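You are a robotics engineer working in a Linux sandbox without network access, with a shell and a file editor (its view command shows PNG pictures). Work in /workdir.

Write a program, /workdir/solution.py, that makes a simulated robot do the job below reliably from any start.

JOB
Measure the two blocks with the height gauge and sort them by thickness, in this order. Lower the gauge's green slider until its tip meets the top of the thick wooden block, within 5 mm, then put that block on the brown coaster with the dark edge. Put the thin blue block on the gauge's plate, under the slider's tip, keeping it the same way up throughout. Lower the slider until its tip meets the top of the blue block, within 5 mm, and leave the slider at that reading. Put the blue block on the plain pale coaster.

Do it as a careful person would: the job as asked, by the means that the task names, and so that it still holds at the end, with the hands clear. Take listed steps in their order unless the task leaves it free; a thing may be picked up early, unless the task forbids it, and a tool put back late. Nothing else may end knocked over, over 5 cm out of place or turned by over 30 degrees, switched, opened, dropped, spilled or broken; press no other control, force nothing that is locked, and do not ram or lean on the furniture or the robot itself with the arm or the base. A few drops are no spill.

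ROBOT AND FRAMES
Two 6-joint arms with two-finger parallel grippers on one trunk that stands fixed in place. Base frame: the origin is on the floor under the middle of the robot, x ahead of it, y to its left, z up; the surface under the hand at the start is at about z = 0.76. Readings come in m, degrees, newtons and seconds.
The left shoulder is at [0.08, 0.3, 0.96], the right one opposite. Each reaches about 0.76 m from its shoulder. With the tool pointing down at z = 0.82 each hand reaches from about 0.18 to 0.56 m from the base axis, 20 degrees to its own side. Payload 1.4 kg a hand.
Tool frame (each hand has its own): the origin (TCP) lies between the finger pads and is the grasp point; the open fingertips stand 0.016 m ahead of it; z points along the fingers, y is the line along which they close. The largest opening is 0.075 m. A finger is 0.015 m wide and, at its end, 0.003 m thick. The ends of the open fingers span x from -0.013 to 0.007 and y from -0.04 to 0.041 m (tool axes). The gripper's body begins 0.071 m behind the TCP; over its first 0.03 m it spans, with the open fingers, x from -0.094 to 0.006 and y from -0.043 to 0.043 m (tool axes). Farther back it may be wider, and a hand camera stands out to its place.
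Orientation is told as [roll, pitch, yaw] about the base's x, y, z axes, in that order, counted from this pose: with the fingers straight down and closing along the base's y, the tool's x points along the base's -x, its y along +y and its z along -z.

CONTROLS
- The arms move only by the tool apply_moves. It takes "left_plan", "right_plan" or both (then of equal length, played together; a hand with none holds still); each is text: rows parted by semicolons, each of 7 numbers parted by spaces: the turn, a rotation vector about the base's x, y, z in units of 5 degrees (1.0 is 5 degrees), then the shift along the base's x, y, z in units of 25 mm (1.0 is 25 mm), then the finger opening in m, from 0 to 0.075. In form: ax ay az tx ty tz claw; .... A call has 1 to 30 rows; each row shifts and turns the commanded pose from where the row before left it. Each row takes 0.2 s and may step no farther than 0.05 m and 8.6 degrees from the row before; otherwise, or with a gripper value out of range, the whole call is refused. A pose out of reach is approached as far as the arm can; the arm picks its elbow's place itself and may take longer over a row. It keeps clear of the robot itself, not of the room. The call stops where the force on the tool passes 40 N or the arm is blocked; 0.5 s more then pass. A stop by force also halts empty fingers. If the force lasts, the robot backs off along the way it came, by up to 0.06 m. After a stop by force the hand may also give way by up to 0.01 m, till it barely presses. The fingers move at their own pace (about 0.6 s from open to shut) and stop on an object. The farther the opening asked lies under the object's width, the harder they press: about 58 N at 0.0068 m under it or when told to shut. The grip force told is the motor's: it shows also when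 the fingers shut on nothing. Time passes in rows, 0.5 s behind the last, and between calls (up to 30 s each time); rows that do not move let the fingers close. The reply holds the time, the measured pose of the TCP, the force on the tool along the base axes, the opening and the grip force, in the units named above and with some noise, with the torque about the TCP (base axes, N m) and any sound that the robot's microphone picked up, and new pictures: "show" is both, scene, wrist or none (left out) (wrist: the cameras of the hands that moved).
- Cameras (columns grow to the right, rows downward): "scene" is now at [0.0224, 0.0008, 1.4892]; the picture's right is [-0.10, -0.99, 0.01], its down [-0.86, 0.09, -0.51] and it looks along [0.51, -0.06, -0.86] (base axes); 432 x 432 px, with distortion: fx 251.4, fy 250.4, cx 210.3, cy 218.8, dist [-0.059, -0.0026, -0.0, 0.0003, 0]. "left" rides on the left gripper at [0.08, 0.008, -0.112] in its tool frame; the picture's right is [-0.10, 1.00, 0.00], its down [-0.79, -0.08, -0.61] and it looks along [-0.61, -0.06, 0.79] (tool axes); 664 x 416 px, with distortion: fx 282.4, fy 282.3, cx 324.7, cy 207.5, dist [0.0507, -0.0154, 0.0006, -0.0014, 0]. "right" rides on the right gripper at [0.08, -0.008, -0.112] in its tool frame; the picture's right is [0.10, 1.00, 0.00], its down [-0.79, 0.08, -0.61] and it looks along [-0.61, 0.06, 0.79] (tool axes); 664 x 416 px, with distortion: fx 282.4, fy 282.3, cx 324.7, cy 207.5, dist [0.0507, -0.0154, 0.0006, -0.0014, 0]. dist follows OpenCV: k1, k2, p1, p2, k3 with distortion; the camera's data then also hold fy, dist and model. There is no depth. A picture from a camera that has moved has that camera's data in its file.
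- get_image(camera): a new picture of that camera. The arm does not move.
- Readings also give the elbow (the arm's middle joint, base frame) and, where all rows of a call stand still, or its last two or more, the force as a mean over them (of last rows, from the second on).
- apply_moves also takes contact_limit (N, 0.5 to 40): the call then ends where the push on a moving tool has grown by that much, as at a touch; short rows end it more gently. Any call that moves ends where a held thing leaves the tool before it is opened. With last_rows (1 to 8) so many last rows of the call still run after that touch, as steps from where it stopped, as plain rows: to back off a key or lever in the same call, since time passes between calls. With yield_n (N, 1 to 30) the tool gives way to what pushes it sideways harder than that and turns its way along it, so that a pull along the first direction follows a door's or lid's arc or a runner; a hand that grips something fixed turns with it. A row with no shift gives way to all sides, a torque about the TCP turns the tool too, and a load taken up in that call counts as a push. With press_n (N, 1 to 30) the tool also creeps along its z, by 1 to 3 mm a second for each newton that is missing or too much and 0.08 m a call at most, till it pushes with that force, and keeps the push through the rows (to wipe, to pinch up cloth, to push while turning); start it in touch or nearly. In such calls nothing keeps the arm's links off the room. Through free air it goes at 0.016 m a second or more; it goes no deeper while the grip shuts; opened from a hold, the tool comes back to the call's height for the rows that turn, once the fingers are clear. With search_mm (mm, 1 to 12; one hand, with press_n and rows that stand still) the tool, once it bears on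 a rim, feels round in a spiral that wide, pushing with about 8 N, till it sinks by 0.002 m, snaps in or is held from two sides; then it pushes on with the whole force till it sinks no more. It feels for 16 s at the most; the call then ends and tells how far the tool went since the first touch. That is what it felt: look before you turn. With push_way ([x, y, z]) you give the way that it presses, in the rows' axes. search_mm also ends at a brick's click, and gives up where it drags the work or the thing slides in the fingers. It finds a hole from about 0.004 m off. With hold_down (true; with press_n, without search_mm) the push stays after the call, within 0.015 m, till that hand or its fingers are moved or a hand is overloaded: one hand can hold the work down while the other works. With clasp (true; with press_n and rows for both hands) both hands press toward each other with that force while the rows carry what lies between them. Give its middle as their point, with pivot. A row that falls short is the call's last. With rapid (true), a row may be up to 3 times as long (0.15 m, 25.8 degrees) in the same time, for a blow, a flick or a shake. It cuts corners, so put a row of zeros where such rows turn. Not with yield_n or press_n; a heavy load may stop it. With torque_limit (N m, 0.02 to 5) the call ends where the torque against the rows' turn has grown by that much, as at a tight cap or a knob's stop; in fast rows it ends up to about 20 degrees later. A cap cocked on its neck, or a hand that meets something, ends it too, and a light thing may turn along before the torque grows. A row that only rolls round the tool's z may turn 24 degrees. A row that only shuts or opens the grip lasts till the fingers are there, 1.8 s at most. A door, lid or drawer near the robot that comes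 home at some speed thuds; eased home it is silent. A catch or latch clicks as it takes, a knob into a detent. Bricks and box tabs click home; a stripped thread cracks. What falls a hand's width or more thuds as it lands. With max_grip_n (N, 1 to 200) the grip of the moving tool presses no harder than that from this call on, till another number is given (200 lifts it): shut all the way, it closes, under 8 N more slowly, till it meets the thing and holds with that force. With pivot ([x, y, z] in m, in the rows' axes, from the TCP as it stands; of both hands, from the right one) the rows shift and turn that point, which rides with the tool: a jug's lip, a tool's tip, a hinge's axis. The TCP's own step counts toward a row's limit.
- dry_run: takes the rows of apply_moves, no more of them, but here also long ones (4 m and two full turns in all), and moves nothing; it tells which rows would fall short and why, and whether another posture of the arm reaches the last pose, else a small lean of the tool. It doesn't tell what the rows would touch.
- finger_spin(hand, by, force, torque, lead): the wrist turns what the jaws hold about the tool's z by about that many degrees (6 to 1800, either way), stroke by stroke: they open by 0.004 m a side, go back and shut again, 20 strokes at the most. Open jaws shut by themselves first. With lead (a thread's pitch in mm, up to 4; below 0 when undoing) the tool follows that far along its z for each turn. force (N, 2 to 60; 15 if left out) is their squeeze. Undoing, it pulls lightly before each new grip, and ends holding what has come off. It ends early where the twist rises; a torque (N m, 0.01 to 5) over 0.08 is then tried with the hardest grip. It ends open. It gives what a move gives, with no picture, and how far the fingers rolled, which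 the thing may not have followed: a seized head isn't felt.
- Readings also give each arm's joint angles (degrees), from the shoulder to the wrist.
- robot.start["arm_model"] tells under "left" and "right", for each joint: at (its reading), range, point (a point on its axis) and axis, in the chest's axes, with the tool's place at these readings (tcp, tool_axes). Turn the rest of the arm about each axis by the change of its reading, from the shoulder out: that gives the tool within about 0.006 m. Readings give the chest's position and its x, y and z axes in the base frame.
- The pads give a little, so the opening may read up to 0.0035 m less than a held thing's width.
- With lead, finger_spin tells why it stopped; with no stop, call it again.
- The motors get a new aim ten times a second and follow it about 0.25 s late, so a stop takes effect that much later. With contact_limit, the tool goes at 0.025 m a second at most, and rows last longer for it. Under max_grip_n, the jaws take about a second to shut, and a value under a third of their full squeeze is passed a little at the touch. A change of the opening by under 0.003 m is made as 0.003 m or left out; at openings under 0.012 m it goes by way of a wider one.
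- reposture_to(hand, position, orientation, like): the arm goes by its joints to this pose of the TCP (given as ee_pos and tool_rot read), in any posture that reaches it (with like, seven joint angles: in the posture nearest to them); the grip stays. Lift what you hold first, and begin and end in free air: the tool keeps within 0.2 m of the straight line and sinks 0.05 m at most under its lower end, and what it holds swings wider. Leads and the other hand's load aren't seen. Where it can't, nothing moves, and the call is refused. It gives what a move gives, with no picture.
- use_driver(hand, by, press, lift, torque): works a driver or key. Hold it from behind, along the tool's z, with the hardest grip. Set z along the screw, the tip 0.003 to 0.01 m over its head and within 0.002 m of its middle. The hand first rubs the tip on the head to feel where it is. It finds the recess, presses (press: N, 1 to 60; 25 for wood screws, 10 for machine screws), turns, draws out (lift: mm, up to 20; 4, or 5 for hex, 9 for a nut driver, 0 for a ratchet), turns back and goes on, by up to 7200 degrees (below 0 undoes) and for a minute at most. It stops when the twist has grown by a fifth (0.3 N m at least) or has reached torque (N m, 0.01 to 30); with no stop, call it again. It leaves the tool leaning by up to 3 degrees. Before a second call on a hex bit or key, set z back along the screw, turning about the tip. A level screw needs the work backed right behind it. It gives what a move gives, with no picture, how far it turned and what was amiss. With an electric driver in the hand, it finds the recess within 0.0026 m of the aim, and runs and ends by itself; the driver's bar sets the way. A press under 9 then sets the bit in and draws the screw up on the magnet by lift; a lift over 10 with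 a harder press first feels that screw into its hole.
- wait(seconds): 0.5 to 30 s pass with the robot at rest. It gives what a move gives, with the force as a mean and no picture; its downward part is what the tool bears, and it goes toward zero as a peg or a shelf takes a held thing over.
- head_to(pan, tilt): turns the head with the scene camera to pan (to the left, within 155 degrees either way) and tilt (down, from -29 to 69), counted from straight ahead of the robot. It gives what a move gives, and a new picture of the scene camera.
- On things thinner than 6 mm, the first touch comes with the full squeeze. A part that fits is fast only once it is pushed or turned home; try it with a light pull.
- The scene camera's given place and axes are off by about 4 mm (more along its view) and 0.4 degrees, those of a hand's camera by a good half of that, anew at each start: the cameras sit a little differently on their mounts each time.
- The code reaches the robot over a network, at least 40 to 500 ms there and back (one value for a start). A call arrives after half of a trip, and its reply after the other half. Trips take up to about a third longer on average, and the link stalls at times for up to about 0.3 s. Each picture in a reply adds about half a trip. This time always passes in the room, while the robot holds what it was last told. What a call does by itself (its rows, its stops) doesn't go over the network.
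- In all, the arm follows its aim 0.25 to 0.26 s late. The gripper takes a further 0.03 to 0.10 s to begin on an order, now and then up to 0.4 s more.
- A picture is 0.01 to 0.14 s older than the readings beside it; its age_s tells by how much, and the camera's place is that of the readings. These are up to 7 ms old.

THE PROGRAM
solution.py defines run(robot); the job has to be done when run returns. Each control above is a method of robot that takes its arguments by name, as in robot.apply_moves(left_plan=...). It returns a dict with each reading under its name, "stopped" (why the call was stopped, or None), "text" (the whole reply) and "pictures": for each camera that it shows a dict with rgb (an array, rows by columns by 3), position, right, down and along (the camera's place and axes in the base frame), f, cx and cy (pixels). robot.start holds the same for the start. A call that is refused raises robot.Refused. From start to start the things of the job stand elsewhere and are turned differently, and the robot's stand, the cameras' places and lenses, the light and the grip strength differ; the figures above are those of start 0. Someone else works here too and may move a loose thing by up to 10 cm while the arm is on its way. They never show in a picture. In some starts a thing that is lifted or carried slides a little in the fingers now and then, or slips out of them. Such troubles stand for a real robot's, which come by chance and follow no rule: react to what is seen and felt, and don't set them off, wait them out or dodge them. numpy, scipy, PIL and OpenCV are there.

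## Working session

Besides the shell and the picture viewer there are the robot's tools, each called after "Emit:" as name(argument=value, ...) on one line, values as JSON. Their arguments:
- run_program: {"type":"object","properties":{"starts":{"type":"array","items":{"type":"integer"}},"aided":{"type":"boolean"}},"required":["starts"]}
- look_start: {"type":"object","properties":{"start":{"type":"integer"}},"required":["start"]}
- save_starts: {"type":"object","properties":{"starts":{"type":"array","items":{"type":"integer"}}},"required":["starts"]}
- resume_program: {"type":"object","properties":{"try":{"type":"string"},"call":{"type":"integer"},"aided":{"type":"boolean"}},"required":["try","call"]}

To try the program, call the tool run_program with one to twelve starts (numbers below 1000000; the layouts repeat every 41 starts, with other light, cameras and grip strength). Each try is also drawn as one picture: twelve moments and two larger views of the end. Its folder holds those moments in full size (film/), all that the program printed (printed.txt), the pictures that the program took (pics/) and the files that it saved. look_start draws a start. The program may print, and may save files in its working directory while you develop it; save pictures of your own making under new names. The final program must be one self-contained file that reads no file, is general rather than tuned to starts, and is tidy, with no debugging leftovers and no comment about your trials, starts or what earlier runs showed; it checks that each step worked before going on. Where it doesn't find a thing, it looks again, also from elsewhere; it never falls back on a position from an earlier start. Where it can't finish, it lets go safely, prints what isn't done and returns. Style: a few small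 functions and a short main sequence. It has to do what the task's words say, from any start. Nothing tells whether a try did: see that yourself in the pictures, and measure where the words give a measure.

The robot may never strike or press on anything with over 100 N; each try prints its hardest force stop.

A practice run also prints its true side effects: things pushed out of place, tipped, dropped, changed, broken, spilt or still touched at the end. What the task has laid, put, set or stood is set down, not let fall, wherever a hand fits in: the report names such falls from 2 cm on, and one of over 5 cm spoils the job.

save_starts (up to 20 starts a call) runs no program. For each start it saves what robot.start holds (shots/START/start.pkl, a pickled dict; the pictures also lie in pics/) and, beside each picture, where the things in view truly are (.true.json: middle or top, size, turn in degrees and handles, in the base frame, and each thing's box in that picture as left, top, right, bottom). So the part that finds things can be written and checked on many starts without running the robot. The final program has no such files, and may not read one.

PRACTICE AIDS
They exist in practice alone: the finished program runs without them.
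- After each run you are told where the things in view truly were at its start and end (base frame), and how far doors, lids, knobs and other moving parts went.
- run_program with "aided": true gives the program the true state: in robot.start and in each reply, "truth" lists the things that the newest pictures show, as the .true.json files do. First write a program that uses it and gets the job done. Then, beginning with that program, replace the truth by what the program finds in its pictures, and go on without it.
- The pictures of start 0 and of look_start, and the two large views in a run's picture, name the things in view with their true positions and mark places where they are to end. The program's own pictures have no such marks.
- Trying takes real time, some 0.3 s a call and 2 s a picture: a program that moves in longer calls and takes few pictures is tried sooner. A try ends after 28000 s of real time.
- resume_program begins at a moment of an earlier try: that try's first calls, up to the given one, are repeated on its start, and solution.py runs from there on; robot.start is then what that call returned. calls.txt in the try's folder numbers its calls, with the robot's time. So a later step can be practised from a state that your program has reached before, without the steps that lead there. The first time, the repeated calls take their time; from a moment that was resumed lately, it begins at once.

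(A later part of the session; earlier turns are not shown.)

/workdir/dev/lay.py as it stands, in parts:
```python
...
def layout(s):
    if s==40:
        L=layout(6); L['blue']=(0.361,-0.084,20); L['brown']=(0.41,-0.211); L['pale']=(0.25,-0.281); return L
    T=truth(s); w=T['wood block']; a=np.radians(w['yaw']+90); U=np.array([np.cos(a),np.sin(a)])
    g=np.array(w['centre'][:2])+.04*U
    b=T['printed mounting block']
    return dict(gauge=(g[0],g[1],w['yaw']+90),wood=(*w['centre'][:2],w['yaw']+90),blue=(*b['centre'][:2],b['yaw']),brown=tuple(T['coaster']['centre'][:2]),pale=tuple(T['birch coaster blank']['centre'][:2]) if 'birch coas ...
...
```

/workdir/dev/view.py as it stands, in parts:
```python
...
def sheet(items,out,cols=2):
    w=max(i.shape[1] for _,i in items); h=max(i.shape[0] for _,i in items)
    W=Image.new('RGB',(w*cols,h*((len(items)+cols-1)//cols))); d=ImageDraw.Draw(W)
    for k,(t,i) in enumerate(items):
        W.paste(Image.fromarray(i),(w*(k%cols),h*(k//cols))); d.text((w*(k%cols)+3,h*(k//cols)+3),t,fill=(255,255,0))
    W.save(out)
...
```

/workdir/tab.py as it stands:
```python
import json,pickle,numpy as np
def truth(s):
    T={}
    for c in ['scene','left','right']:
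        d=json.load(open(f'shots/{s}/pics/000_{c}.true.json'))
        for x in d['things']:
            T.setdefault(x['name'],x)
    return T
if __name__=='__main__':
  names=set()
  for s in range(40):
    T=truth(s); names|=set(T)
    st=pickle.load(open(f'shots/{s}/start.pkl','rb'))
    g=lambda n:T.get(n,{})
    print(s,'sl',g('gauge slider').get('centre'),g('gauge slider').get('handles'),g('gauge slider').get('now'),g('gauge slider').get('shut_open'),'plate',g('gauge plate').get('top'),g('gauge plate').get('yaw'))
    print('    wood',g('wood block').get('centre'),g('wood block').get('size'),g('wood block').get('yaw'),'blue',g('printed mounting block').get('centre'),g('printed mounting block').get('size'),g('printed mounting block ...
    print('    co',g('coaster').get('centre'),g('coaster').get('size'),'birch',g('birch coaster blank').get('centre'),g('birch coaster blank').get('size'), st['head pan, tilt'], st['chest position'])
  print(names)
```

```bash
mkdir -p /workdir/src; cd /workdir; cat > src/a_geometry.py <<'E'
"""Measure two blocks with a height gauge and sort them onto their coasters.

The things are known by shape and colour only; their places come from the pictures.
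Poses are 4 x 4 matrices in the base frame, lengths are in m.
"""
from collections import namedtuple

import cv2
import numpy as np
from scipy.ndimage import map_coordinates
from scipy.spatial.transform import Rotation

rng = np.random.default_rng(0)
inv = np.linalg.inv
norm = np.linalg.norm


class Trouble(Exception):
    """A step did not go as planned; the robot may let go, look again and retry."""


# ---------------------------------------------------------------- geometry

def shift(x=0.0, y=0.0, z=0.0):
    pose = np.tile(np.eye(4), np.broadcast(x, y, z).shape + (1, 1))
    pose[..., 0, 3], pose[..., 1, 3], pose[..., 2, 3] = x, y, z
    return pose


def spin(vectors):
    """Poses that turn by rotation vectors (radians)."""
    pose = shift(np.zeros(np.shape(vectors)[:-1]))
    matrices = Rotation.from_rotvec(np.reshape(vectors, (-1, 3))).as_matrix()
    pose[..., :3, :3] = matrices.reshape(pose[..., :3, :3].shape)
    return pose


def turn(axis, degrees):
    return spin(np.radians(degrees)[..., None] * np.eye(3)["xyz".index(axis)])


def nudged(pose, step):
    """The pose shifted by step[:3] and turned about its own origin by step[3:], in base axes."""
    result = spin(step[..., 3:]) @ pose
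    result[..., :3, 3] = pose[..., :3, 3] + step[..., :3]
    return result


def difference(a, b):
    """The step that nudges pose a into pose b."""
    turned = b[..., :3, :3] @ np.swapaxes(a[..., :3, :3], -1, -2)
    vectors = Rotation.from_matrix(turned.reshape(-1, 3, 3)).as_rotvec()
    return np.concatenate([b[..., :3, 3] - a[..., :3, 3], vectors.reshape(turned.shape[:-1])], -1)


def transform(pose, points):
    return points @ np.swapaxes(pose[..., :3, :3], -1, -2) + pose[..., None, :3, 3]


def heading(pose):
    return np.degrees(np.arctan2(pose[..., 1, 0], pose[..., 0, 0]))


def apart(a, b):
    return norm(a[..., :2, 3] - b[..., :2, 3], axis=-1)


def grid(*axes):
    return [values.ravel() for values in np.meshgrid(*axes, indexing="ij")]


def anneal(cost, start, spread, count, rounds):
    """Random search: keep the best tenth and scatter round it, closer each round."""
    best = np.atleast_2d(start)
    for k in range(rounds):
        scatter = rng.normal(size=(count, len(spread))) * spread * 0.6 ** k
        tried = np.vstack([best, best[rng.integers(len(best), size=count)] + scatter])
        best = tried[np.argsort(cost(tried, k))[:max(count // 25, 3)]]
    return best[0]


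# ---------------------------------------------------------------- the things

# The step in (brightness, red, blue) from outside an outline to inside it, and a weight for any step.
GREEN, BLUE, GREY = (0, -2.5, 0, 0), (0, -1.2, 1.2, 0), (0, -1.5, 1.5, 1)
DARK, LIGHT, PALE, ANY = (-3, 0, 0, 0), (3, 0, 0, 0), (3, -4, 0, 0), (0, 0, 0, 3)


class Part:
    """A box, or a cylinder round the given axis, in the frame of its thing."""

    def __init__(self, x, y, z, tone=ANY, axis=None, bevel=0.0):
        self.centre, self.half = np.mean([x, y, z], 1), np.ptp([x, y, z], axis=1) / 2
        self.tone, self.axis, self.bevel = tone, axis, bevel

    def distance(self, points):
        offsets = [np.abs(points[..., k] - self.centre[k]) for k in range(3)]
        if self.axis is not None:
            offsets[self.axis - 1] = np.hypot(offsets[self.axis - 1], offsets[self.axis - 2])
        x, y, z = (offset - half for offset, half in zip(offsets, self.half))
        return np.maximum(np.maximum(x, y), z)

    def hides(self, eye, points):
        rays = eye - points + 1e-9
        ends = [(self.centre + side * (self.half - 0.0015 - self.bevel / 2) - points) / rays for side in (-1, 1)]
        enter, leave = np.minimum(*ends).max(-1), np.maximum(*ends).min(-1)
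        return (enter < leave) & (leave > 0) & (enter < 1)

    def edges(self):
        """Rows of: a point on an edge, the normals of its two faces, the tone, the bevel."""
        sides = 4 if self.axis is None else 24
        order = np.roll([0, 1, 2], 0 if self.axis is None else self.axis + 1)
        ring = lambda k, z=0: np.array([np.cos(2 * np.pi * k / sides), np.sin(2 * np.pi * k / sides), z])[order]
        size = (self.half - self.bevel) * np.array([*[1 / np.cos(np.pi / sides)] * 2, 1])[order]
        up, rows = np.array([0, 0, 1.0])[order], []
        for k in range(sides):
            lines = [(ring(k - 0.5, z), ring(k + 0.5, z), z * up) for z in (-1, 1)]
            for a, b, normal in lines + [(ring(k + 0.5, -1), ring(k + 0.5, 1), ring(k + 1))]:
                count = int(np.ceil(norm((b - a) * size) / 0.007))
                rows += [[*(self.centre + (a + (b - a) * (i + 0.5) / count) * size), *ring(k), *normal,
                          *self.tone, self.bevel] for i in range(count)]
        return np.array(rows)


def disc(radius, z, tone=ANY):
    return Part((-radius, radius), (-radius, radius), z, tone, axis=2)


BENCH, PLATE = 0.76, 0.035
HEIGHT = {"wood": 0.095, "blue": 0.016, "brown": 0.010, "pale": 0.008}
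WIDTH = {"wood": 0.045, "blue": 0.042, "slider": 0.020}
RADIUS = {"brown": 0.050, "pale": 0.045}
# The gauge's origin is under its tip and x points to the column; the slider's origin is the tip.
SHAPES = {
    "gauge": [Part((-0.075, 0.145), (-0.08, 0.08), (0, PLATE), GREY, bevel=0.002),
              Part((0.085, 0.135), (-0.029, 0.029), (PLATE, 0.06), GREEN, bevel=0.006),
              Part((0.1055, 0.1155), (-0.012, 0.012), (0.055, 0.26))],
    "slider": [Part((0.088, 0.1205), (-0.0215, 0.0215), (0.0055, 0.0455), GREEN, bevel=0.002),
               Part((0.085, 0.105), (-0.052, -0.02), (0.0155, 0.0355), axis=1),
               Part((-0.01, 0.09), (-0.006, 0.006), (0.0135, 0.0235)),
               disc(0.012, (0, 0.0135))],
    "blue": [Part((-0.021, 0.021), (-0.021, 0.021), (0, HEIGHT["blue"]), BLUE, bevel=0.0005)],
    "wood": [Part((-0.05, 0.05), (-0.0225, 0.0225), (0, HEIGHT["wood"]), bevel=0.001)],
    "brown": [disc(RADIUS["brown"], (0, HEIGHT["brown"]), DARK), disc(0.043, (HEIGHT["brown"],) * 2, LIGHT)],
    "pale": [disc(RADIUS["pale"], (0, HEIGHT["pale"]), PALE)],
    "robot": [Part((-0.08, 0.16), (-0.41, 0.41), (0.6, 0.895)),
              Part((0, 0.12), (-0.36, -0.24), (0.89, 1.0)), Part((0, 0.12), (0.24, 0.36), (0.89, 1.0))],
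}
EDGES = {name: np.vstack([part.edges() for part in parts]) for name, parts in SHAPES.items()}
# What the hands keep away from besides, in the gauge's frame: the bench and the things at its back.
SHAPES["bench"] = [Part((-2, 2), (-2, 2), (-1, 0)), Part((0.18, 2), (-2, 2), (0, 0.015)),
                   Part((0.26, 2), (-2, 2), (0, 0.2))]
E
cat > src/b_vision.py <<'E'


def resting(world, name, x, y, yaw):
    """Poses of a thing that stands at these places, on whatever is under it."""
    poses = shift(x, y, BENCH) @ turn("z", yaw)
    if name in ("wood", "blue"):
        for coaster in set(RADIUS) & set(world):
            poses[..., 2, 3] += HEIGHT[coaster] * (apart(poses, world[coaster]) < RADIUS[coaster])
        local = (inv(world["gauge"]) @ poses)[..., :3, 3]
        poses[..., 2, 3] += PLATE * (SHAPES["gauge"][0].distance(local + [0, 0, 0.001]) < 0)
    return poses


# ---------------------------------------------------------------- seeing

Outline = namedtuple("Outline", "index pixel normal tone point slope seen")
# A point of each thing, the weights of (red, blue) there and the least sum that its colour gives.
HUES = {"gauge": ((0.095, 0, 0.058), (-1, -0.3), 0.25), "blue": ((0.008, 0.008, 0.012), (-1, 1), 0.3),
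        "wood": ((0, 0, 0.05), (1, -1), 0.25), "brown": ((0, 0, 0.01), (1, -1), 0.25),
        "pale": ((0, 0, 0.008), (1, -1), 0.2)}


class View:
    """A picture freed of distortion, as logarithms of brightness, red to green and blue to green."""

    def __init__(self, picture):
        self.f, self.centre = picture["f"], np.array([picture["cx"], picture["cy"]])
        lens = lambda fy: np.array([[self.f, 0, self.centre[0]], [0, fy, self.centre[1]], [0, 0, 1]])
        flat = lambda image: cv2.undistort(image, lens(picture.get("fy", self.f)),
                                           np.array(picture.get("dist", [0] * 5), float), None, lens(self.f))
        red, green, blue = cv2.split(np.log(cv2.GaussianBlur(flat(np.float32(picture["rgb"])), (0, 0), 0.7) + 8))
        self.colour = np.dstack([green, red - green, blue - green])
        self.usable = cv2.erode(np.uint8(flat(np.ones_like(green)) > 0.99), np.ones((7, 7)), borderValue=0)
        self.pose = shift(*picture["position"])
        self.pose[:3, :3] = Rotation.from_matrix(np.c_[picture["right"], picture["down"], picture["along"]]).as_matrix()

    def pixels(self, points):
        """Where points of the camera's frame show."""
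        return points[..., :2] / np.maximum(points[..., 2:], 1e-3) * self.f + self.centre

    def at(self, image, pixels):
        column, row = np.moveaxis(np.clip(np.rint(pixels), 0, np.array(image.shape[1::-1]) - 1).astype(int), -1, 0)
        return image[row, column]

    def blank(self, points):
        """Leave out the patch that a convex body covers."""
        hull = cv2.convexHull(np.int32(self.pixels(transform(inv(self.pose), points))))
        cv2.fillConvexPoly(self.usable, hull, 0)
        cv2.polylines(self.usable, [hull], True, 0, 20)

    def outline(self, name, poses, world, most=None):
        """Points on the silhouette that a thing has at each of the poses, behind the things of the world."""
        edges = EDGES[name][::1 + len(EDGES[name]) // most] if most else EDGES[name]
        local = inv(self.pose) @ poses
        eyes = inv(local)[:, :3, 3]
        first, second = (eyes @ n.T > (n * edges[:, :3]).sum(1) for n in (edges[:, 3:6], edges[:, 6:9]))
        index, k = np.nonzero(first != second)
        along = np.cross(edges[:, 3:6], edges[:, 6:9])
        out = np.cross(along[k], eyes[index] - edges[k, :3]) * np.where(first[index, k], 1, -1)[:, None]
        out /= norm(out, axis=1, keepdims=True)
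        axes = local[index, :3, :3]
        point = np.einsum("nij,nj->ni", axes, edges[k, :3] + out * edges[k, 13:]) + local[index, :3, 3]
        out = np.einsum("nij,nj->ni", axes, out)
        out /= norm(out[:, :2], axis=1, keepdims=True)
        pixel = self.pixels(point)
        seen = (point[:, 2] > 0.03) & (self.at(self.usable, pixel) > 0)
        slope = out @ self.pose[:3, :3].T * self.f / point[:, 2:]
        point = transform(self.pose, point)
        for other, pose in world.items():
            eye, points = (inv(pose) @ self.pose)[:3, 3], transform(inv(pose), point)
            for part in SHAPES[other]:
                if part.axis is None:
                    seen &= ~part.hides(eye, points)
        return Outline(index, pixel, out[:, :2], edges[k, 9:13], point, slope, seen)

    def match(self, name, poses, world, reach=1.5, most=None):
        """For each pose: how well the picture shows the outline (up to 1), and how much of it is in sight."""
        line = self.outline(name, poses, world, most)
        inside, outside = (self.at(self.colour, line.pixel + side * reach * line.normal) for side in (-1, 1))
        total = lambda weights: np.bincount(line.index, weights, len(poses))
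        share = total(line.seen) / np.maximum(total(None), 1)
        agreed = total(np.clip(contrast(inside - outside, line.tone), -0.5, 1) * line.seen)
        return agreed / (total(line.seen) + 0.1 * total(None) + 1e-6), share

    def offsets(self, line, span):
        """How far along its normal each outline point is from the picture's edge, and how clear that edge is."""
        steps = np.arange(-span - 1, span + 1.1, 0.5)
        where = line.pixel[:, None] + steps[:, None] * line.normal[:, None]
        colours = np.stack([map_coordinates(layer, [where[..., 1], where[..., 0]], order=1, mode="nearest")
                            for layer in cv2.split(self.colour)], -1)
        steps, strength = steps[2:-2], contrast(colours[:, :-4] - colours[:, 4:], line.tone[:, None])
        best = (strength * np.exp(-0.5 * (steps / span) ** 2)).argmax(1)
        clear = np.clip(2 * strength[np.arange(len(best)), best] - 0.3, 0, 1)
        return steps[best], clear * line.seen * self.at(self.usable, where).min(1)


def contrast(step, tone):
    return (step * tone[..., :3]).sum(-1) + norm(step, axis=-1) * tone[..., 3]


def without(world, *names):
    return {name: pose for name, pose in world.items() if name not in names}


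def search(view, world, name, near, radius):
    """The resting pose within the radius that the picture supports best."""
    others = without(world, name, "slider" if name == "gauge" else name)
    distance, angle = radius * np.sqrt(rng.random(60000)), rng.uniform(0, 2 * np.pi, 60000)
    places = np.c_[near[0, 3] + distance * np.cos(angle), near[1, 3] + distance * np.sin(angle),
                   rng.uniform(-180, 180, 60000)]
    point, weights, least = HUES[name]
    pixels = view.pixels(transform(inv(view.pose) @ resting(others, name, *places.T), np.array([point])))[:, 0]
    places = places[view.at(view.colour, pixels)[:, 1:] @ weights > least][:15000]
    places = np.vstack([places, [*near[:2, 3], heading(near)]])
    pixel_size = norm(view.pose[:3, 3] - near[:3, 3]) / view.f

    def cost(places, level):
        poses = resting(others, name, *places.T)
        crowded = any(apart(poses, others[other]) < 0.08 for other in RADIUS if name in RADIUS and other in others)
        reach = max(1.5, 0.003 / pixel_size * 0.6 ** (level + 1))
        return crowded - view.match(name, poses, others if level >= 0 else {}, reach, 150)[0]

    best = anneal(cost, places[np.argsort(cost(places, -1))[:100]], np.array([0.004, 0.004, 8]), 500, 5)
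    return resting(others, name, *best)


def refine(view, world, spreads, pivot=None):
    """Move the named things, and the camera about the pivot, until the outlines lie on the picture's edges."""
    names = list(spreads)
    spread, moved = np.concatenate([spreads[name] for name in names]), np.zeros(6 * len(names))
    for span in (6, 5, 4, 3, 2, 2):
        stiffness, pull = np.eye(len(spread)), -moved
        for thing in set(names) & set(world):
            line = view.outline(thing, world[thing][None], world)
            offset, weight = view.offsets(line, span)
            weight *= 0.3 / (1 + (3 * offset / span) ** 2)
            lever = lambda pose: np.c_[line.slope, np.cross(line.point - pose[:3, 3], line.slope)]
            slopes = np.hstack([-lever(pivot) if name == "camera" else lever(world[name]) * (name == thing)
                                for name in names]) * spread
            stiffness, pull = stiffness + slopes.T @ (slopes * weight[:, None]), pull + slopes.T @ (weight * offset)
        change = np.linalg.solve(stiffness, pull)
        moved += change
        for name, step in zip(names, (change * spread).reshape(-1, 6)):
            if name == "camera":
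                view.pose, pivot = nudged(pivot, step) @ inv(pivot) @ view.pose, nudged(pivot, step)
            else:
                world[name] = nudged(world[name], step)
E
sed -i 's/crowded = any(apart/crowded = sum(apart/' src/b_vision.py
cat > dev/tv.py <<'E'
import sys,time,pickle; sys.path.insert(0,'/workdir/dev')
from lay import layout
exec(open('/workdir/src/a_geometry.py').read()+open('/workdir/src/b_vision.py').read())
np.set_printoptions(precision=3,suppress=True,linewidth=180)
def true_world(s):
    L=layout(s); g=shift(*L['gauge'][:2],BENCH)@turn('z',L['gauge'][2])@shift(-.035)
    W={'robot':np.eye(4),'gauge':g,'slider':g@shift(z=.1435)}
    for n in('brown','pale'): W[n]=shift(*L[n],BENCH)
    W['blue']=shift(*L['blue'][:2],BENCH)@turn('z',L['blue'][2]); W['wood']=g@shift(-.005,0,PLATE)@turn('z',90)
    return W
FLAT=np.array([.005,.005,0,0,0,.1])
if __name__=='__main__':
  for s in map(int,sys.argv[1:]) if sys.argv[1:] else range(40):
    st=pickle.load(open(f'/workdir/shots/{s}/start.pkl','rb')); v=View(st['pictures']['scene']); T=true_world(s); W={'robot':np.eye(4)}; t=time.time(); out=''
    for n in('gauge','brown','pale','blue','wood'):
        near,rad=(shift(.45,0,BENCH),.55) if n=='gauge' else (W['gauge'],.55) if n!='wood' else (W['gauge']@shift(0,0,PLATE)@turn('z',90),.12)
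        W[n]=search(v,W,n,near,rad); refine(v,W,{n:FLAT})
        if n=='gauge':
            zs=W[n]@shift(z=np.arange(.035,.15,.002)); W['slider']=zs[v.match('slider',zs,W)[0].argmax()]; refine(v,W,{'slider':np.array([0,0,.005,0,0,0])})
            out+='sl %5.1f |'%((W['slider'][2,3]-.9035)*1000)
        sc,sh=v.match(n,W[n][None],W); per={'gauge':360,'wood':180,'blue':90}.get(n,1e-3)
        out+=' %s %.2f/%.2f %4.0f %4.0f %4.0f |'%(n[:2],sc[0],sh[0],*((W[n]-T[n])[:2,3]*1000),(heading(W[n])-heading(T[n])+per/2)%per-per/2)
    print('%2d'%s,out,'%.1fs'%(time.time()-t),flush=True)
E
python dev/tv.py
```

```text
 0 sl  -1.5 | ga 0.77/0.80    5    4   -1 | br 0.65/1.00    1    2   -0 | pa 0.85/0.58    1    1    0 | bl 0.90/1.00    5    3    3 | wo 0.76/0.97    2    1    0 | 4.3s
 1 sl   0.4 | ga 0.78/0.86   15   11    0 | br 0.56/1.00   11    7   -0 | pa 0.91/1.00   10    6   -0 | bl 0.90/1.00   10    9    4 | wo 0.78/0.97   15    6   -9 | 4.0s
 2 sl  -0.3 | ga 0.78/0.85    6    3   -0 | br 0.61/1.00    4    0   -0 | pa 0.89/1.00    4   -1   -0 | bl 0.89/1.00    5    1    1 | wo 0.80/0.97    6   -3   -8 | 4.1s
 3 sl  -2.9 | ga 0.76/0.85    8    5   -0 | br 0.55/1.00    5    3    0 | pa 0.90/1.00    7    2    0 | bl 0.91/1.00    7    2   -3 | wo 0.79/0.96    7   -1   -8 | 3.8s
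 4 sl  -0.8 | ga 0.79/0.79    6   -7   -0 | br 0.67/1.00    1   -8    0 | pa 0.87/1.00    1   -8    0 | bl 0.90/1.00    4   -7   -1 | wo 0.77/0.97    4   -8   -1 | 3.7s
 5 sl  -4.4 | ga 0.73/0.79  -13   -1    1 | br 0.62/1.00  -15    1    0 | pa 0.88/1.00  -12   -2    0 | bl 0.86/1.00  -11   -1   -3 | wo 0.76/0.79   94  -75  -52 | 3.2s
 6 sl  -3.6 | ga 0.74/0.85   11   -1   -0 | br 0.55/1.00    6   -1    0 | pa 0.73/1.00   10   -2    0 | bl 0.91/1.00   12   -3   -1 | wo 0.78/0.97   11   -7   -9 | 3.0s
 7 sl  -0.2 | ga 0.77/0.86    9    6    0 | br 0.70/1.00    8    2   -0 | pa 0.87/0.83    7   -0    0 | bl 0.90/1.00    8    3    6 | wo 0.77/0.97    7    4    2 | 3.1s
 8 sl  -1.8 | ga 0.79/0.80   -1    3    1 | br 0.61/1.00   -2    2   -0 | pa 0.89/1.00    1    1    0 | bl 0.89/1.00   -0    3    3 | wo 0.79/0.89   25  -10  -64 | 3.5s
 9 sl  -1.4 | ga 0.76/0.86    6   12    0 | br 0.56/1.00    6   10   -0 | pa 0.91/1.00    8    8    0 | bl 0.79/1.00    9    7    5 | wo 0.78/0.97    7    5  -10 | 3.4s
10 sl  -3.2 | ga 0.78/0.87    2   -0   -1 | br 0.56/1.00   -1   -3    0 | pa 0.76/1.00    1   -4   -0 | bl 0.90/1.00   -0   -3   -1 | wo 0.79/0.97    1   -7   -9 | 3.2s
11 sl  -0.0 | ga 0.77/0.85    7    6   -0 | br 0.60/1.00    4    3    0 | pa 0.91/1.00    4    1   -0 | bl 0.89/1.00    6    4    1 | wo 0.80/0.96    8    1   -8 | 3.2s
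12 sl  -0.2 | ga 0.78/0.85   -2    3   -0 | br 0.70/1.00   -5    1    0 | pa 0.88/1.00   -3   -1   -0 | bl 0.88/1.00   -3    1    2 | wo 0.78/0.97   -4    1    2 | 3.6s
13 sl  -0.8 | ga 0.79/0.80   13   -1    0 | br 0.66/1.00    9   -1    0 | pa 0.91/1.00    8   -2    0 | bl 0.89/1.00   10   -1    1 | wo 0.77/0.97   10   -1    2 | 3.7s
14 sl -91.5 | ga 0.43/0.83   13   59  -33 | br 0.61/1.00   -6   -1   -0 | pa 0.91/1.00   -2   -2   -0 | bl 0.72/1.00   -3   -1    3 | wo 0.80/1.00   -5   -2    2 | 3.7s
15 sl  -3.2 | ga 0.76/0.81   -5    4    0 | br 0.68/1.00   -4    3   -0 | pa 0.91/1.00   -2    1    0 | bl 0.88/1.00   -2    2    1 | wo 0.73/0.97   -7    1   -0 | 4.0s
16 sl  -3.5 | ga 0.78/0.80    2    1    0 | br 0.70/1.00    0   -1    0 | pa 0.91/1.00    3   -3    0 | bl 0.90/1.00    2   -2   -3 | wo 0.75/0.97    1   -5  -10 | 4.4s
17 sl  -1.8 | ga 0.79/0.86   18   -4    0 | br 0.61/1.00   14   -6   -0 | pa 0.88/1.00   14   -7    0 | bl 0.91/1.00   17   -5    2 | wo 0.80/0.97   16   -9  -10 | 3.9s
18 sl  -2.4 | ga 0.79/0.85   -1    8    0 | br 0.62/1.00   -4    7    0 | pa 0.91/1.00    0    6    0 | bl 0.91/1.00    1    6    1 | wo 0.81/0.97   -1    2  -11 | 4.3s
19 sl  -1.1 | ga 0.77/0.86    0    5    0 | br 0.58/1.00   -2    3   -0 | pa 0.84/1.00    2    0    0 | bl 0.91/1.00    1    2   -4 | wo 0.78/0.97   -2    3    2 | 3.6s
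20 sl  -4.1 | ga 0.71/0.83    9   -2    1 | br 0.66/1.00    6    0   -0 | pa 0.91/1.00    9   -1    0 | bl 0.84/1.00    8   -1   -2 | wo 0.85/0.89   33  -19  -73 | 4.0s
21 sl  -2.8 | ga 0.78/0.85    3    0   -0 | br 0.64/1.00    0   -1   -0 | pa 0.91/1.00    1   -2   -0 | bl 0.90/1.00    3   -0   -4 | wo 0.80/0.97    1   -2    3 | 3.6s
22 sl   0.6 | ga 0.79/0.85   15    2    0 | br 0.65/1.00   13   -1    0 | pa 0.91/1.00   13   -1   -0 | bl 0.89/1.00   16    0   -0 | wo 0.80/0.97   15   -2   -8 | 4.2s
23 sl  -3.4 | ga 0.74/0.85   -6    5    0 | br 0.70/1.00   -6    5   -0 | pa 0.89/0.81   -4    4    0 | bl 0.90/1.00   -5    3    4 | wo 0.77/0.96   -8    2    1 | 3.5s
24 sl   0.9 | ga 0.78/0.86   10    2    0 | br 0.67/1.00    6   -1    0 | pa 0.91/1.00    6   -1   -0 | bl 0.90/1.00    7    1    0 | wo 0.79/0.97   10   -3   -9 | 3.2s
25 sl  -3.0 | ga 0.76/0.80    2    6   -0 | br 0.59/1.00   -4    5   -0 | pa 0.90/1.00   -3    4    0 | bl 0.86/1.00   -2    3   -4 | wo 0.75/0.97   -1    3    3 | 3.4s
26 sl  -3.9 | ga 0.76/0.80    1    0    0 | br 0.63/1.00   -1    1   -0 | pa 0.91/1.00    2   -1   -0 | bl 0.90/1.00    1   -1    1 | wo 0.79/0.97   -2   -2    0 | 4.2s
27 sl  -2.9 | ga 0.77/0.85    1    4   -1 | br 0.73/1.00   -2    4    0 | pa 0.91/1.00    1    4    0 | bl 0.88/1.00    1    3   -3 | wo 0.79/0.96    1   -2  -10 | 4.4s
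28 sl  -1.6 | ga 0.80/0.80   10   -5   -0 | br 0.58/1.00    7   -6   -0 | pa 0.79/1.00    7   -7    0 | bl 0.90/1.00    8   -6   -4 | wo 0.76/0.97   10  -11  -12 | 4.3s
29 sl  -5.9 | ga 0.71/0.80    3    4   -0 | br 0.51/0.16   65   94    0 | pa 0.91/1.00    2   -2    0 | bl 0.90/1.00    0    0   -1 | wo 0.79/0.96    1   -5  -12 | 3.4s
30 sl   1.5 | ga 0.77/0.86   13   -1    1 | br 0.66/1.00   11   -5   -0 | pa 0.91/1.00    8   -5   -0 | bl 0.87/1.00   11   -3   -1 | wo 0.80/0.97   13   -5   -8 | 3.1s
31 sl  -2.6 | ga 0.78/0.80    3   -2    1 | br 0.59/1.00    2   -4   -0 | pa 0.90/0.88    4   -4   -0 | bl 0.89/1.00    4   -4   -4 | wo 0.76/0.97    2   -8   -9 | 3.0s
32 sl  -1.2 | ga 0.79/0.85   11    7    1 | br 0.61/1.00   10    4    0 | pa 0.90/1.00    9    1   -0 | bl 0.90/1.00   10    4   -5 | wo 0.79/0.96    9    5    2 | 3.0s
33 sl  -2.0 | ga 0.76/0.85    1   -2    0 | br 0.60/1.00   -2   -2   -0 | pa 0.88/1.00   -1   -4   -0 | bl 0.86/1.00   -1   -4   -3 | wo 0.79/0.96   -1   -4    0 | 2.9s
34 sl  -0.3 | ga 0.77/0.86    3   -3    0 | br 0.65/1.00    2   -4    0 | pa 0.88/1.00    6   -5    0 | bl 0.84/1.00    5   -5    5 | wo 0.79/0.97    2   -9  -11 | 3.8s
35 sl  -3.3 | ga 0.68/0.82    5   10    0 | br 0.58/1.00    2    8   -0 | pa 0.91/1.00    7    5    0 | bl 0.71/1.00    4    7   -5 | wo 0.81/1.00    2    7    1 | 4.0s
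36 sl  -2.1 | ga 0.78/0.87    5    5    0 | br 0.73/1.00    5    3   -0 | pa 0.90/0.88    6    1    0 | bl 0.90/1.00    6    3    2 | wo 0.79/0.97    5    1   -7 | 4.5s
37 sl  -4.1 | ga 0.78/0.80    5   -4   -1 | br 0.70/1.00   -1   -3   -0 | pa 0.81/1.00    1   -3   -0 | bl 0.88/1.00    3   -4   -1 | wo 0.75/0.97    3  -11  -11 | 4.7s
38 sl  -5.6 | ga 0.77/0.79    4    6    0 | br 0.69/1.00    2    3   -0 | pa 0.78/1.00    5    3   -0 | bl 0.87/1.00    4    2   -4 | wo 0.80/0.80  107  -70  -50 | 4.3s
39 sl  -3.4 | ga 0.79/0.82   12    8    0 | br 0.62/1.00    9    4   -0 | pa 0.78/1.00   12    3   -0 | bl 0.90/1.00   10    3   -1 | wo 0.78/0.97    9    4    1 | 4.5s
```

```bash
cd /workdir; cat > dev/ov.py <<'E'
import numpy as np, cv2
def rgb_of(v):
    g=v.colour[...,0]; return np.uint8(np.clip(np.exp(np.dstack([g+v.colour[...,1],g,g+v.colour[...,2]]))-8,0,255))
def overlay(v,W,s=1,box=None,col=(255,0,255),im=None):
    if im is None:
        im=rgb_of(v); im[v.usable==0]//=2
        im=cv2.resize(im,None,fx=s,fy=s,interpolation=cv2.INTER_CUBIC)
    for n in W:
        if n in('robot','bench'): continue
        l=v.outline(n,W[n][None],{k:p for k,p in W.items() if k!='bench'})
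        for u in l.pixel[l.seen]: cv2.circle(im,tuple(int(x) for x in np.round((u+.5)*s-.5)),0 if s<3 else 1,col,-1)
    if box is not None: im=im[box[1]*s:box[3]*s,box[0]*s:box[2]*s]
    return im
E
cat > t6.py <<'E'
import sys; sys.path.insert(0,'/workdir/dev')
from tv import *; from ov import *; from view import sheet
items=[]
for s in (1,5,8,14,20,38):
    st=pickle.load(open(f'/workdir/shots/{s}/start.pkl','rb')); v=View(st['pictures']['scene']); T=true_world(s)
    c=v.pixels(transform(inv(v.pose)@T['gauge'],np.array([[.02,-.02,.09]])))[0].astype(int)
    refine(v,T,{'camera':np.array([.004]*3+[.007]*3),'gauge':np.zeros(6),'blue':np.zeros(6),'pale':np.zeros(6)},v.pose.copy())
    b=(c[0]-45,c[1]-55,c[0]+45,c[1]+50)
    items+=[(str(s),overlay(v,{},4,b)),(str(s),overlay(v,T,4,b))]
sheet(items,'m0.png',4)
E
python t6.py
```

```text
(no output)
```

View /workdir/m0.png

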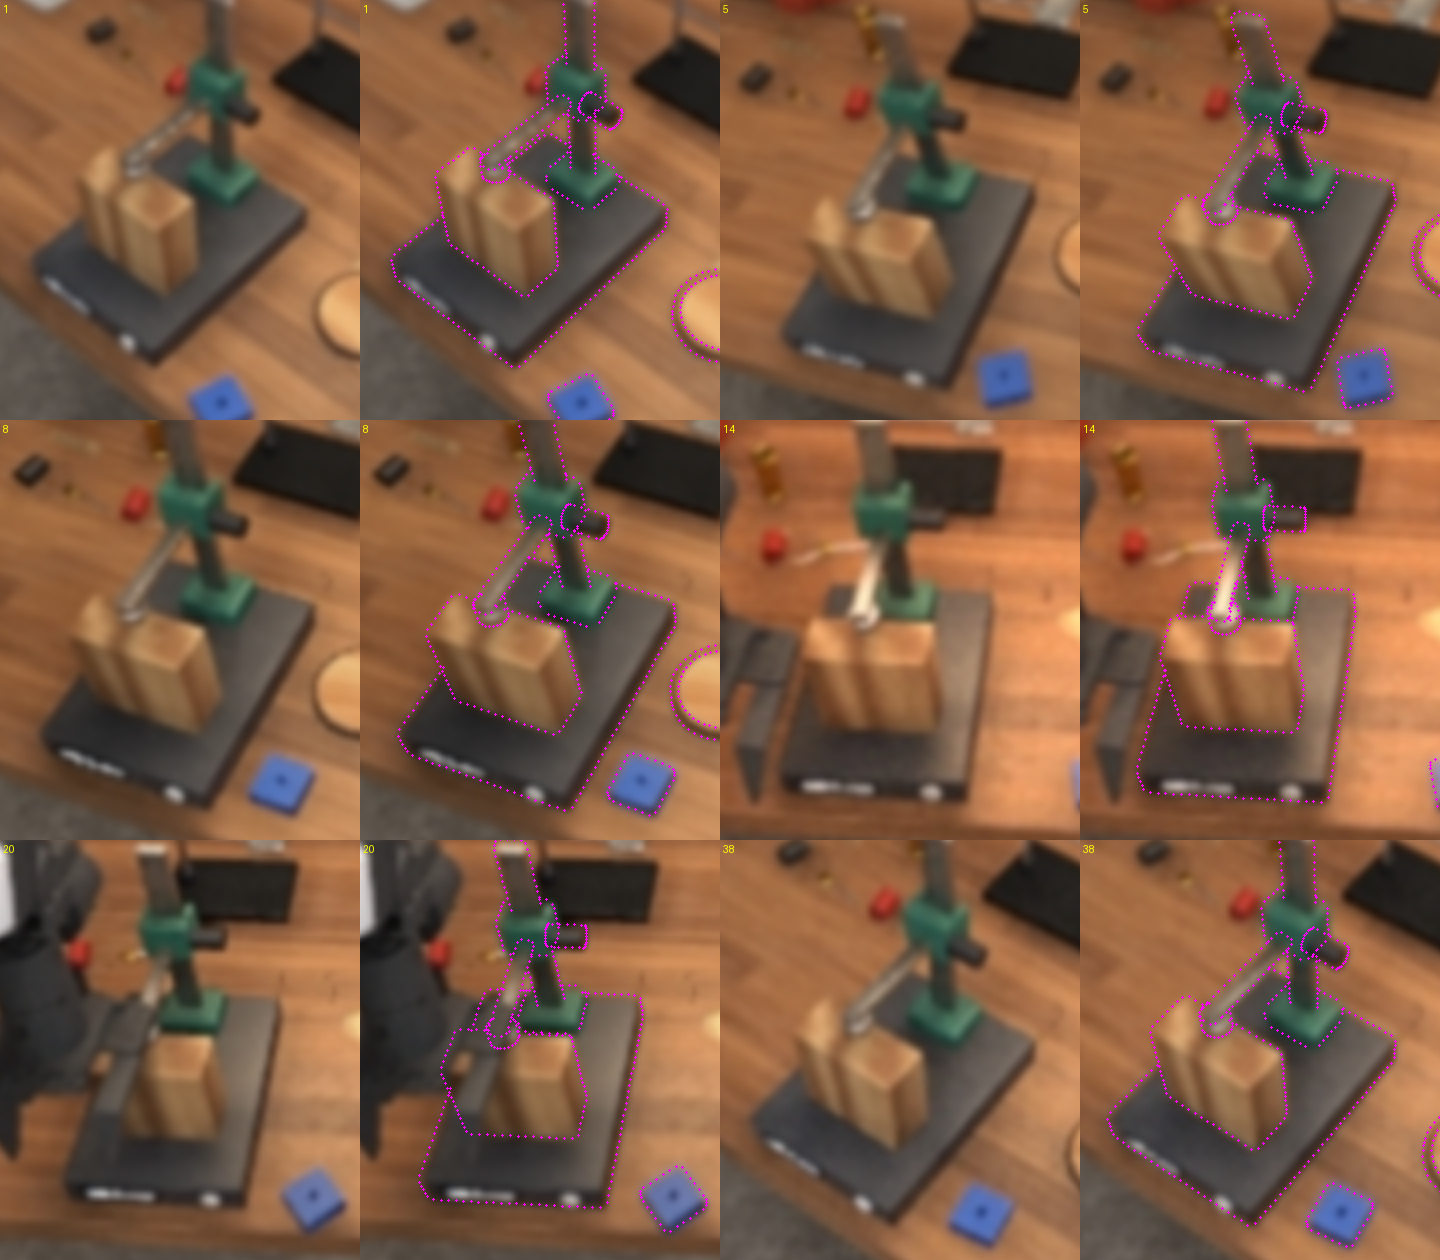

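```bash
cd /workdir; python - <<'E'
import re
s=open('src/b_vision.py').read()
s=s.replace('''HUES = {"gauge": ((0.095, 0, 0.058), (-1, -0.3), 0.25), "blue": ((0.008, 0.008, 0.012), (-1, 1), 0.3),
        "wood": ((0, 0, 0.05), (1, -1), 0.25), "brown": ((0, 0, 0.01), (1, -1), 0.25),
        "pale": ((0, 0, 0.008), (1, -1), 0.2)}''','''HUES = {"gauge": ((0.11, 0, 0.055), (-1, -0.3), 0.13), "blue": ((0, 0, 0.012), (-1, 1), 0.3),
        "wood": ((0, 0, 0.05), (1, -1), 0.3), "brown": ((0, 0, 0.01), (1, -1), 0.25),
        "pale": ((0, 0, 0.008), (1, -1), 0.2)}''')
s=s.replace('np.array([picture["cx"], picture["cy"]])','np.array([picture["cx"], picture["cy"]]) - 0.5')
s=s.replace('''        agreed = total(np.clip(contrast(inside - outside, line.tone), -0.5, 1) * line.seen)
        return agreed / (total(line.seen) + 0.1 * total(None) + 1e-6), share
''','''        agreed = np.tanh(contrast(inside - outside, line.tone)).clip(-0.5) * line.seen
        if name == "wood":
            agreed *= coloured(name, inside)
        return total(agreed) / (0.8 * total(line.seen) + 0.2 * total(None) + 1e-6), share
''')
a=s.index('def search'); b=s.index('    def cost(places')
s=s[:a]+'''def coloured(name, colours):
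    return colours[..., 1:] @ HUES[name][1] > HUES[name][2]


def guesses(view, name, near, radius):
    """Random places (x, y, yaw) of a thing at which it would cover a pixel of its colour."""
    pixels = np.argwhere(coloured(name, view.colour) & (view.usable > 0))[:, ::-1]
    pixels = pixels[rng.integers(max(len(pixels), 1), size=100000 * (len(pixels) > 0))]
    rays = np.c_[(pixels - view.centre) / view.f, np.ones(len(pixels))] @ view.pose[:3, :3].T
    (ahead, _, height), yaw = HUES[name][0], rng.uniform(-np.pi, np.pi, len(rays))
    height = BENCH + height + PLATE * (name in WIDTH) * rng.integers(2, size=len(rays))
    ranges = (height - view.pose[2, 3]) / rays[:, 2]
    spots = view.pose[:2, 3] + rays[:, :2] * ranges[:, None] - ahead * np.c_[np.cos(yaw), np.sin(yaw)]
    return np.c_[spots, np.degrees(yaw)][(ranges > 0) & (norm(spots - near[:2, 3], axis=1) < radius)][:12000]


def search(view, world, name, near, radius):
    """The resting pose within the radius that the picture supports best."""
    others = without(world, name, "slider" if name == "gauge" else name)
    places = np.vstack([guesses(view, name, near, radius), [*near[:2, 3], heading(near)]])
    pixel_size = norm(view.pose[:3, 3] - near[:3, 3]) / view.f

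'''+s[b:]
open('src/b_vision.py','w').write(s)
s=open('src/a_geometry.py').read()
s=s.replace('DARK, LIGHT, PALE, ANY = (-3, 0, 0, 0), (3, 0, 0, 0), (3, -4, 0, 0), (0, 0, 0, 3)','DARK, LIGHT, PALE = (-4, 0, 0, 0), (4, 0, 0, 0), (3, -4, 0, 0)\nWOOD, ANY = (0, 1.5, -1.5, 2.5), (0, 0, 0, 3)')
s=s.replace('(0, HEIGHT["wood"]), bevel','(0, HEIGHT["wood"]), WOOD, bevel')
open('src/a_geometry.py','w').write(s)
E
(python dev/tv.py $(seq 0 19) > /tmp/a.txt &  python dev/tv.py $(seq 20 39) > /tmp/b.txt; wait); cat /tmp/a.txt /tmp/b.txt
```

```text
 0 sl  -1.8 | ga 0.68/0.80    3    3   -1 | br 0.70/1.00   -1    1   -0 | pa 0.78/0.58   -1    0    0 | bl 0.83/1.00    3    1    1 | wo 0.76/0.97   -0   -0    1 | 6.4s
 1 sl   1.2 | ga 0.69/0.86   11    9    0 | br 0.63/1.00    8    6   -0 | pa 0.91/1.00    8    5    0 | bl 0.83/1.00    8    7    3 | wo 0.77/0.97    9    7    3 | 5.6s
 2 sl  -1.4 | ga 0.70/0.86    2    1    0 | br 0.66/1.00    1   -1   -0 | pa 0.85/1.00    2   -2    0 | bl 0.83/1.00    2   -1    3 | wo 0.78/0.97    0   -1    3 | 5.7s
 3 sl  -2.8 | ga 0.68/0.85    5    3   -0 | br 0.57/1.00    2    2   -0 | pa 0.89/1.00    5    1    0 | bl 0.84/1.00    5    1   -3 | wo 0.75/0.97    1    0    2 | 4.6s
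 4 sl  -0.1 | ga 0.71/0.79    4   -8   -0 | br 0.74/1.00   -1   -9   -0 | pa 0.81/1.00   -1   -9    0 | bl 0.81/1.00    2   -8   -1 | wo 0.76/0.97    2   -9    1 | 4.6s
 5 sl  -5.7 | ga 0.65/0.80  -15   -1    1 | br 0.65/1.00  -17    0    0 | pa 0.80/1.00  -15   -2    0 | bl 0.81/1.00  -14   -2   -3 | wo 0.74/0.97  -18   -4    0 | 4.8s
 6 sl  -3.3 | ga 0.68/0.80    8   -3   -0 | br 0.61/1.00    4   -3    0 | pa 0.70/1.00    8   -3   -0 | bl 0.81/1.00    9   -4   -5 | wo 0.74/0.97    6   -5    1 | 5.9s
 7 sl  -0.1 | ga 0.70/0.86    6    4    1 | br 0.77/1.00    5    1   -0 | pa 0.83/0.81    5   -1    0 | bl 0.84/1.00    6    2    4 | wo 0.75/0.97    5    3    2 | 5.2s
 8 sl  -2.0 | ga 0.71/0.80   -2    0    1 | br 0.65/1.00   -4   -1    0 | pa 0.82/1.00    0   -1   -0 | bl 0.81/1.00   -1    0   -4 | wo 0.75/0.97   -2   -3    1 | 5.1s
 9 sl  -1.6 | ga 0.69/0.86    4   10    0 | br 0.60/1.00    3    9    0 | pa 0.87/1.00    6    7   -0 | bl 0.71/1.00    7    6    4 | wo 0.74/0.97    2    7    1 | 5.6s
10 sl  -1.9 | ga 0.71/0.80   -1   -3   -0 | br 0.61/1.00   -3   -5   -0 | pa 0.74/1.00   -1   -5   -0 | bl 0.83/1.00   -2   -4    1 | wo 0.77/0.96   -3   -5   -0 | 5.4s
11 sl   0.2 | ga 0.70/0.85    4    5   -0 | br 0.64/1.00    0    2    0 | pa 0.89/1.00    2    1    0 | bl 0.82/1.00    4    3    1 | wo 0.77/0.97    2    3    3 | 5.5s
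12 sl   0.2 | ga 0.71/0.81   -5    1    0 | br 0.76/1.00   -7    0   -0 | pa 0.83/1.00   -4   -2   -0 | bl 0.79/1.00   -5   -1    0 | wo 0.76/0.97   -6   -1    2 | 5.1s
13 sl  -0.4 | ga 0.71/0.80   10   -2    1 | br 0.72/1.00    7   -2    0 | pa 0.92/1.00    6   -3   -0 | bl 0.81/1.00    8   -3   -0 | wo 0.77/0.97    8   -3    2 | 5.6s
14 sl  -2.6 | ga 0.60/0.79   -4   -3    1 | br 0.66/1.00   -8   -2    0 | pa 0.91/1.00   -4   -4    0 | bl 0.47/0.30  319  249    7 | wo 0.83/1.00   -6   -4    2 | 4.6s
15 sl  -3.0 | ga 0.68/0.81   -8    3    0 | br 0.73/1.00   -6    2    0 | pa 0.92/1.00   -4   -0    0 | bl 0.79/1.00   -5    0   -0 | wo 0.74/0.97   -9   -0    1 | 5.3s
16 sl  -4.3 | ga 0.68/0.79   -0   -0    1 | br 0.76/1.00   -2   -2   -0 | pa 0.90/1.00    1   -4   -0 | bl 0.82/1.00    0   -3   -4 | wo 0.75/0.97   -3   -3   -0 | 6.1s
17 sl  -1.8 | ga 0.71/0.86   15   -5    0 | br 0.67/1.00   11   -7   -0 | pa 0.83/1.00   12   -8    0 | bl 0.86/1.00   14   -6   -2 | wo 0.76/0.97   11   -8    2 | 5.2s
18 sl  -2.3 | ga 0.70/0.85   -4    6    0 | br 0.69/1.00   -6    6   -0 | pa 0.95/1.00   -2    4   -0 | bl 0.83/1.00   -2    5   -3 | wo 0.75/0.97   -8    3    2 | 4.3s
19 sl  -1.8 | ga 0.70/0.85   -2    3    0 | br 0.62/1.00   -5    2   -0 | pa 0.83/1.00   -0   -1   -0 | bl 0.84/1.00   -1    1    2 | wo 0.77/0.97   -4    1    2 | 3.5s
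20 sl  -4.6 | ga 0.65/0.83    8   -4    1 | br 0.73/1.00    4   -2    0 | pa 0.89/1.00    7   -3   -0 | bl 0.74/1.00    6   -3   -2 | wo 0.62/0.87   32  -21  -74 | 6.1s
21 sl  -4.0 | ga 0.71/0.86    1   -2   -0 | br 0.68/1.00   -2   -2   -0 | pa 0.92/1.00   -0   -3    0 | bl 0.84/1.00    0   -2   -2 | wo 0.79/0.97   -2   -4    3 | 5.1s
22 sl   0.0 | ga 0.71/0.85   13    0    0 | br 0.73/1.00   10   -3    0 | pa 0.94/1.00   11   -2   -0 | bl 0.81/1.00   12   -1   -1 | wo 0.77/0.97   10   -1    2 | 5.4s
23 sl  -3.2 | ga 0.67/0.85   -9    5   -0 | br 0.78/1.00   -9    3    0 | pa 0.83/0.77   -7    3   -0 | bl 0.83/1.00   -7    2    1 | wo 0.75/0.97  -10    1    1 | 5.0s
24 sl   0.2 | ga 0.72/0.80    8    1    0 | br 0.70/1.00    4   -2   -0 | pa 0.94/1.00    4   -3   -0 | bl 0.82/1.00    5   -1    2 | wo 0.79/0.96    6   -1    2 | 5.5s
25 sl  -1.8 | ga 0.69/0.80   -2    4   -0 | br 0.65/1.00   -7    5    0 | pa 0.85/1.00   -5    3    0 | bl 0.77/1.00   -4    3   -1 | wo 0.74/0.97   -4    2    3 | 5.0s
26 sl  -4.2 | ga 0.68/0.80   -2   -1    1 | br 0.70/1.00   -4   -1    0 | pa 0.88/1.00    0   -2    0 | bl 0.81/1.00   -2   -2    1 | wo 0.76/0.97   -5   -4    1 | 4.7s
27 sl  -3.2 | ga 0.70/0.85   -2    3   -1 | br 0.80/1.00   -4    3   -0 | pa 0.94/1.00   -2    3   -0 | bl 0.80/1.00   -2    1   -2 | wo 0.78/0.97   -4    0    1 | 5.4s
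28 sl  -1.4 | ga 0.70/0.80    7   -7    0 | br 0.62/1.00    4   -7   -0 | pa 0.78/1.00    5   -8   -0 | bl 0.81/1.00    6   -8   -3 | wo 0.75/0.97    5   -8    2 | 4.5s
29 sl  -6.0 | ga 0.65/0.80    1    3   -0 | br 0.58/1.00   -4    0    0 | pa 0.92/1.00   -0   -3    0 | bl 0.79/1.00   -2   -2    6 | wo 0.76/0.96   -5   -2    2 | 5.3s
30 sl   1.6 | ga 0.70/0.86   12   -2    0 | br 0.74/1.00    9   -7    0 | pa 0.91/1.00    7   -7    0 | bl 0.79/1.00    9   -5    2 | wo 0.79/0.97    9   -3    3 | 5.2s
31 sl  -3.0 | ga 0.70/0.80    0   -3    0 | br 0.60/1.00    0   -5    0 | pa 0.85/0.87    1   -6    0 | bl 0.80/1.00    1   -6   -4 | wo 0.74/0.97   -2   -6    1 | 5.8s
32 sl  -1.4 | ga 0.70/0.85    8    6    1 | br 0.66/1.00    7    3    0 | pa 0.86/1.00    7    0    0 | bl 0.81/1.00    7    3    6 | wo 0.76/0.97    6    4    2 | 5.1s
33 sl  -2.4 | ga 0.69/0.85   -2   -3    0 | br 0.64/1.00   -5   -3    0 | pa 0.84/1.00   -4   -5    0 | bl 0.78/1.00   -4   -5   -1 | wo 0.77/0.96   -5   -5    1 | 5.0s
34 sl  -0.3 | ga 0.69/0.86    0   -4    0 | br 0.71/1.00    0   -5   -0 | pa 0.82/1.00    4   -6    0 | bl 0.74/1.00    3   -7    2 | wo 0.75/0.97   -3   -6    1 | 5.0s
35 sl  -1.7 | ga 0.64/0.83    2    7    1 | br 0.64/1.00   -1    6   -0 | pa 0.90/1.00    4    3    0 | bl 0.65/1.00    2    5   -5 | wo 0.78/1.00   -1    5    1 | 5.0s
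36 sl  -1.7 | ga 0.70/0.87    2    4    0 | br 0.77/1.00    3    2    0 | pa 0.88/0.85    3    0    0 | bl 0.84/1.00    4    2    1 | wo 0.76/0.96    1    2    1 | 5.5s
37 sl  -3.9 | ga 0.70/0.80    1   -6   -1 | br 0.76/1.00   -3   -4   -0 | pa 0.78/1.00   -1   -4    0 | bl 0.83/1.00    1   -5   -1 | wo 0.75/0.97   -1   -9   -0 | 5.9s
38 sl  -5.3 | ga 0.69/0.79    2    4    1 | br 0.73/1.00   -0    2    0 | pa 0.76/1.00    3    1   -0 | bl 0.79/1.00    2    1   -1 | wo 0.74/0.97   -1    1    0 | 4.5s
39 sl  -5.1 | ga 0.70/0.81   11    7    0 | br 0.66/1.00    7    3   -0 | pa 0.74/1.00  648  450   -0 | bl 0.84/1.00    8    1   -1 | wo 0.78/0.97    6    2    2 | 4.0s
```

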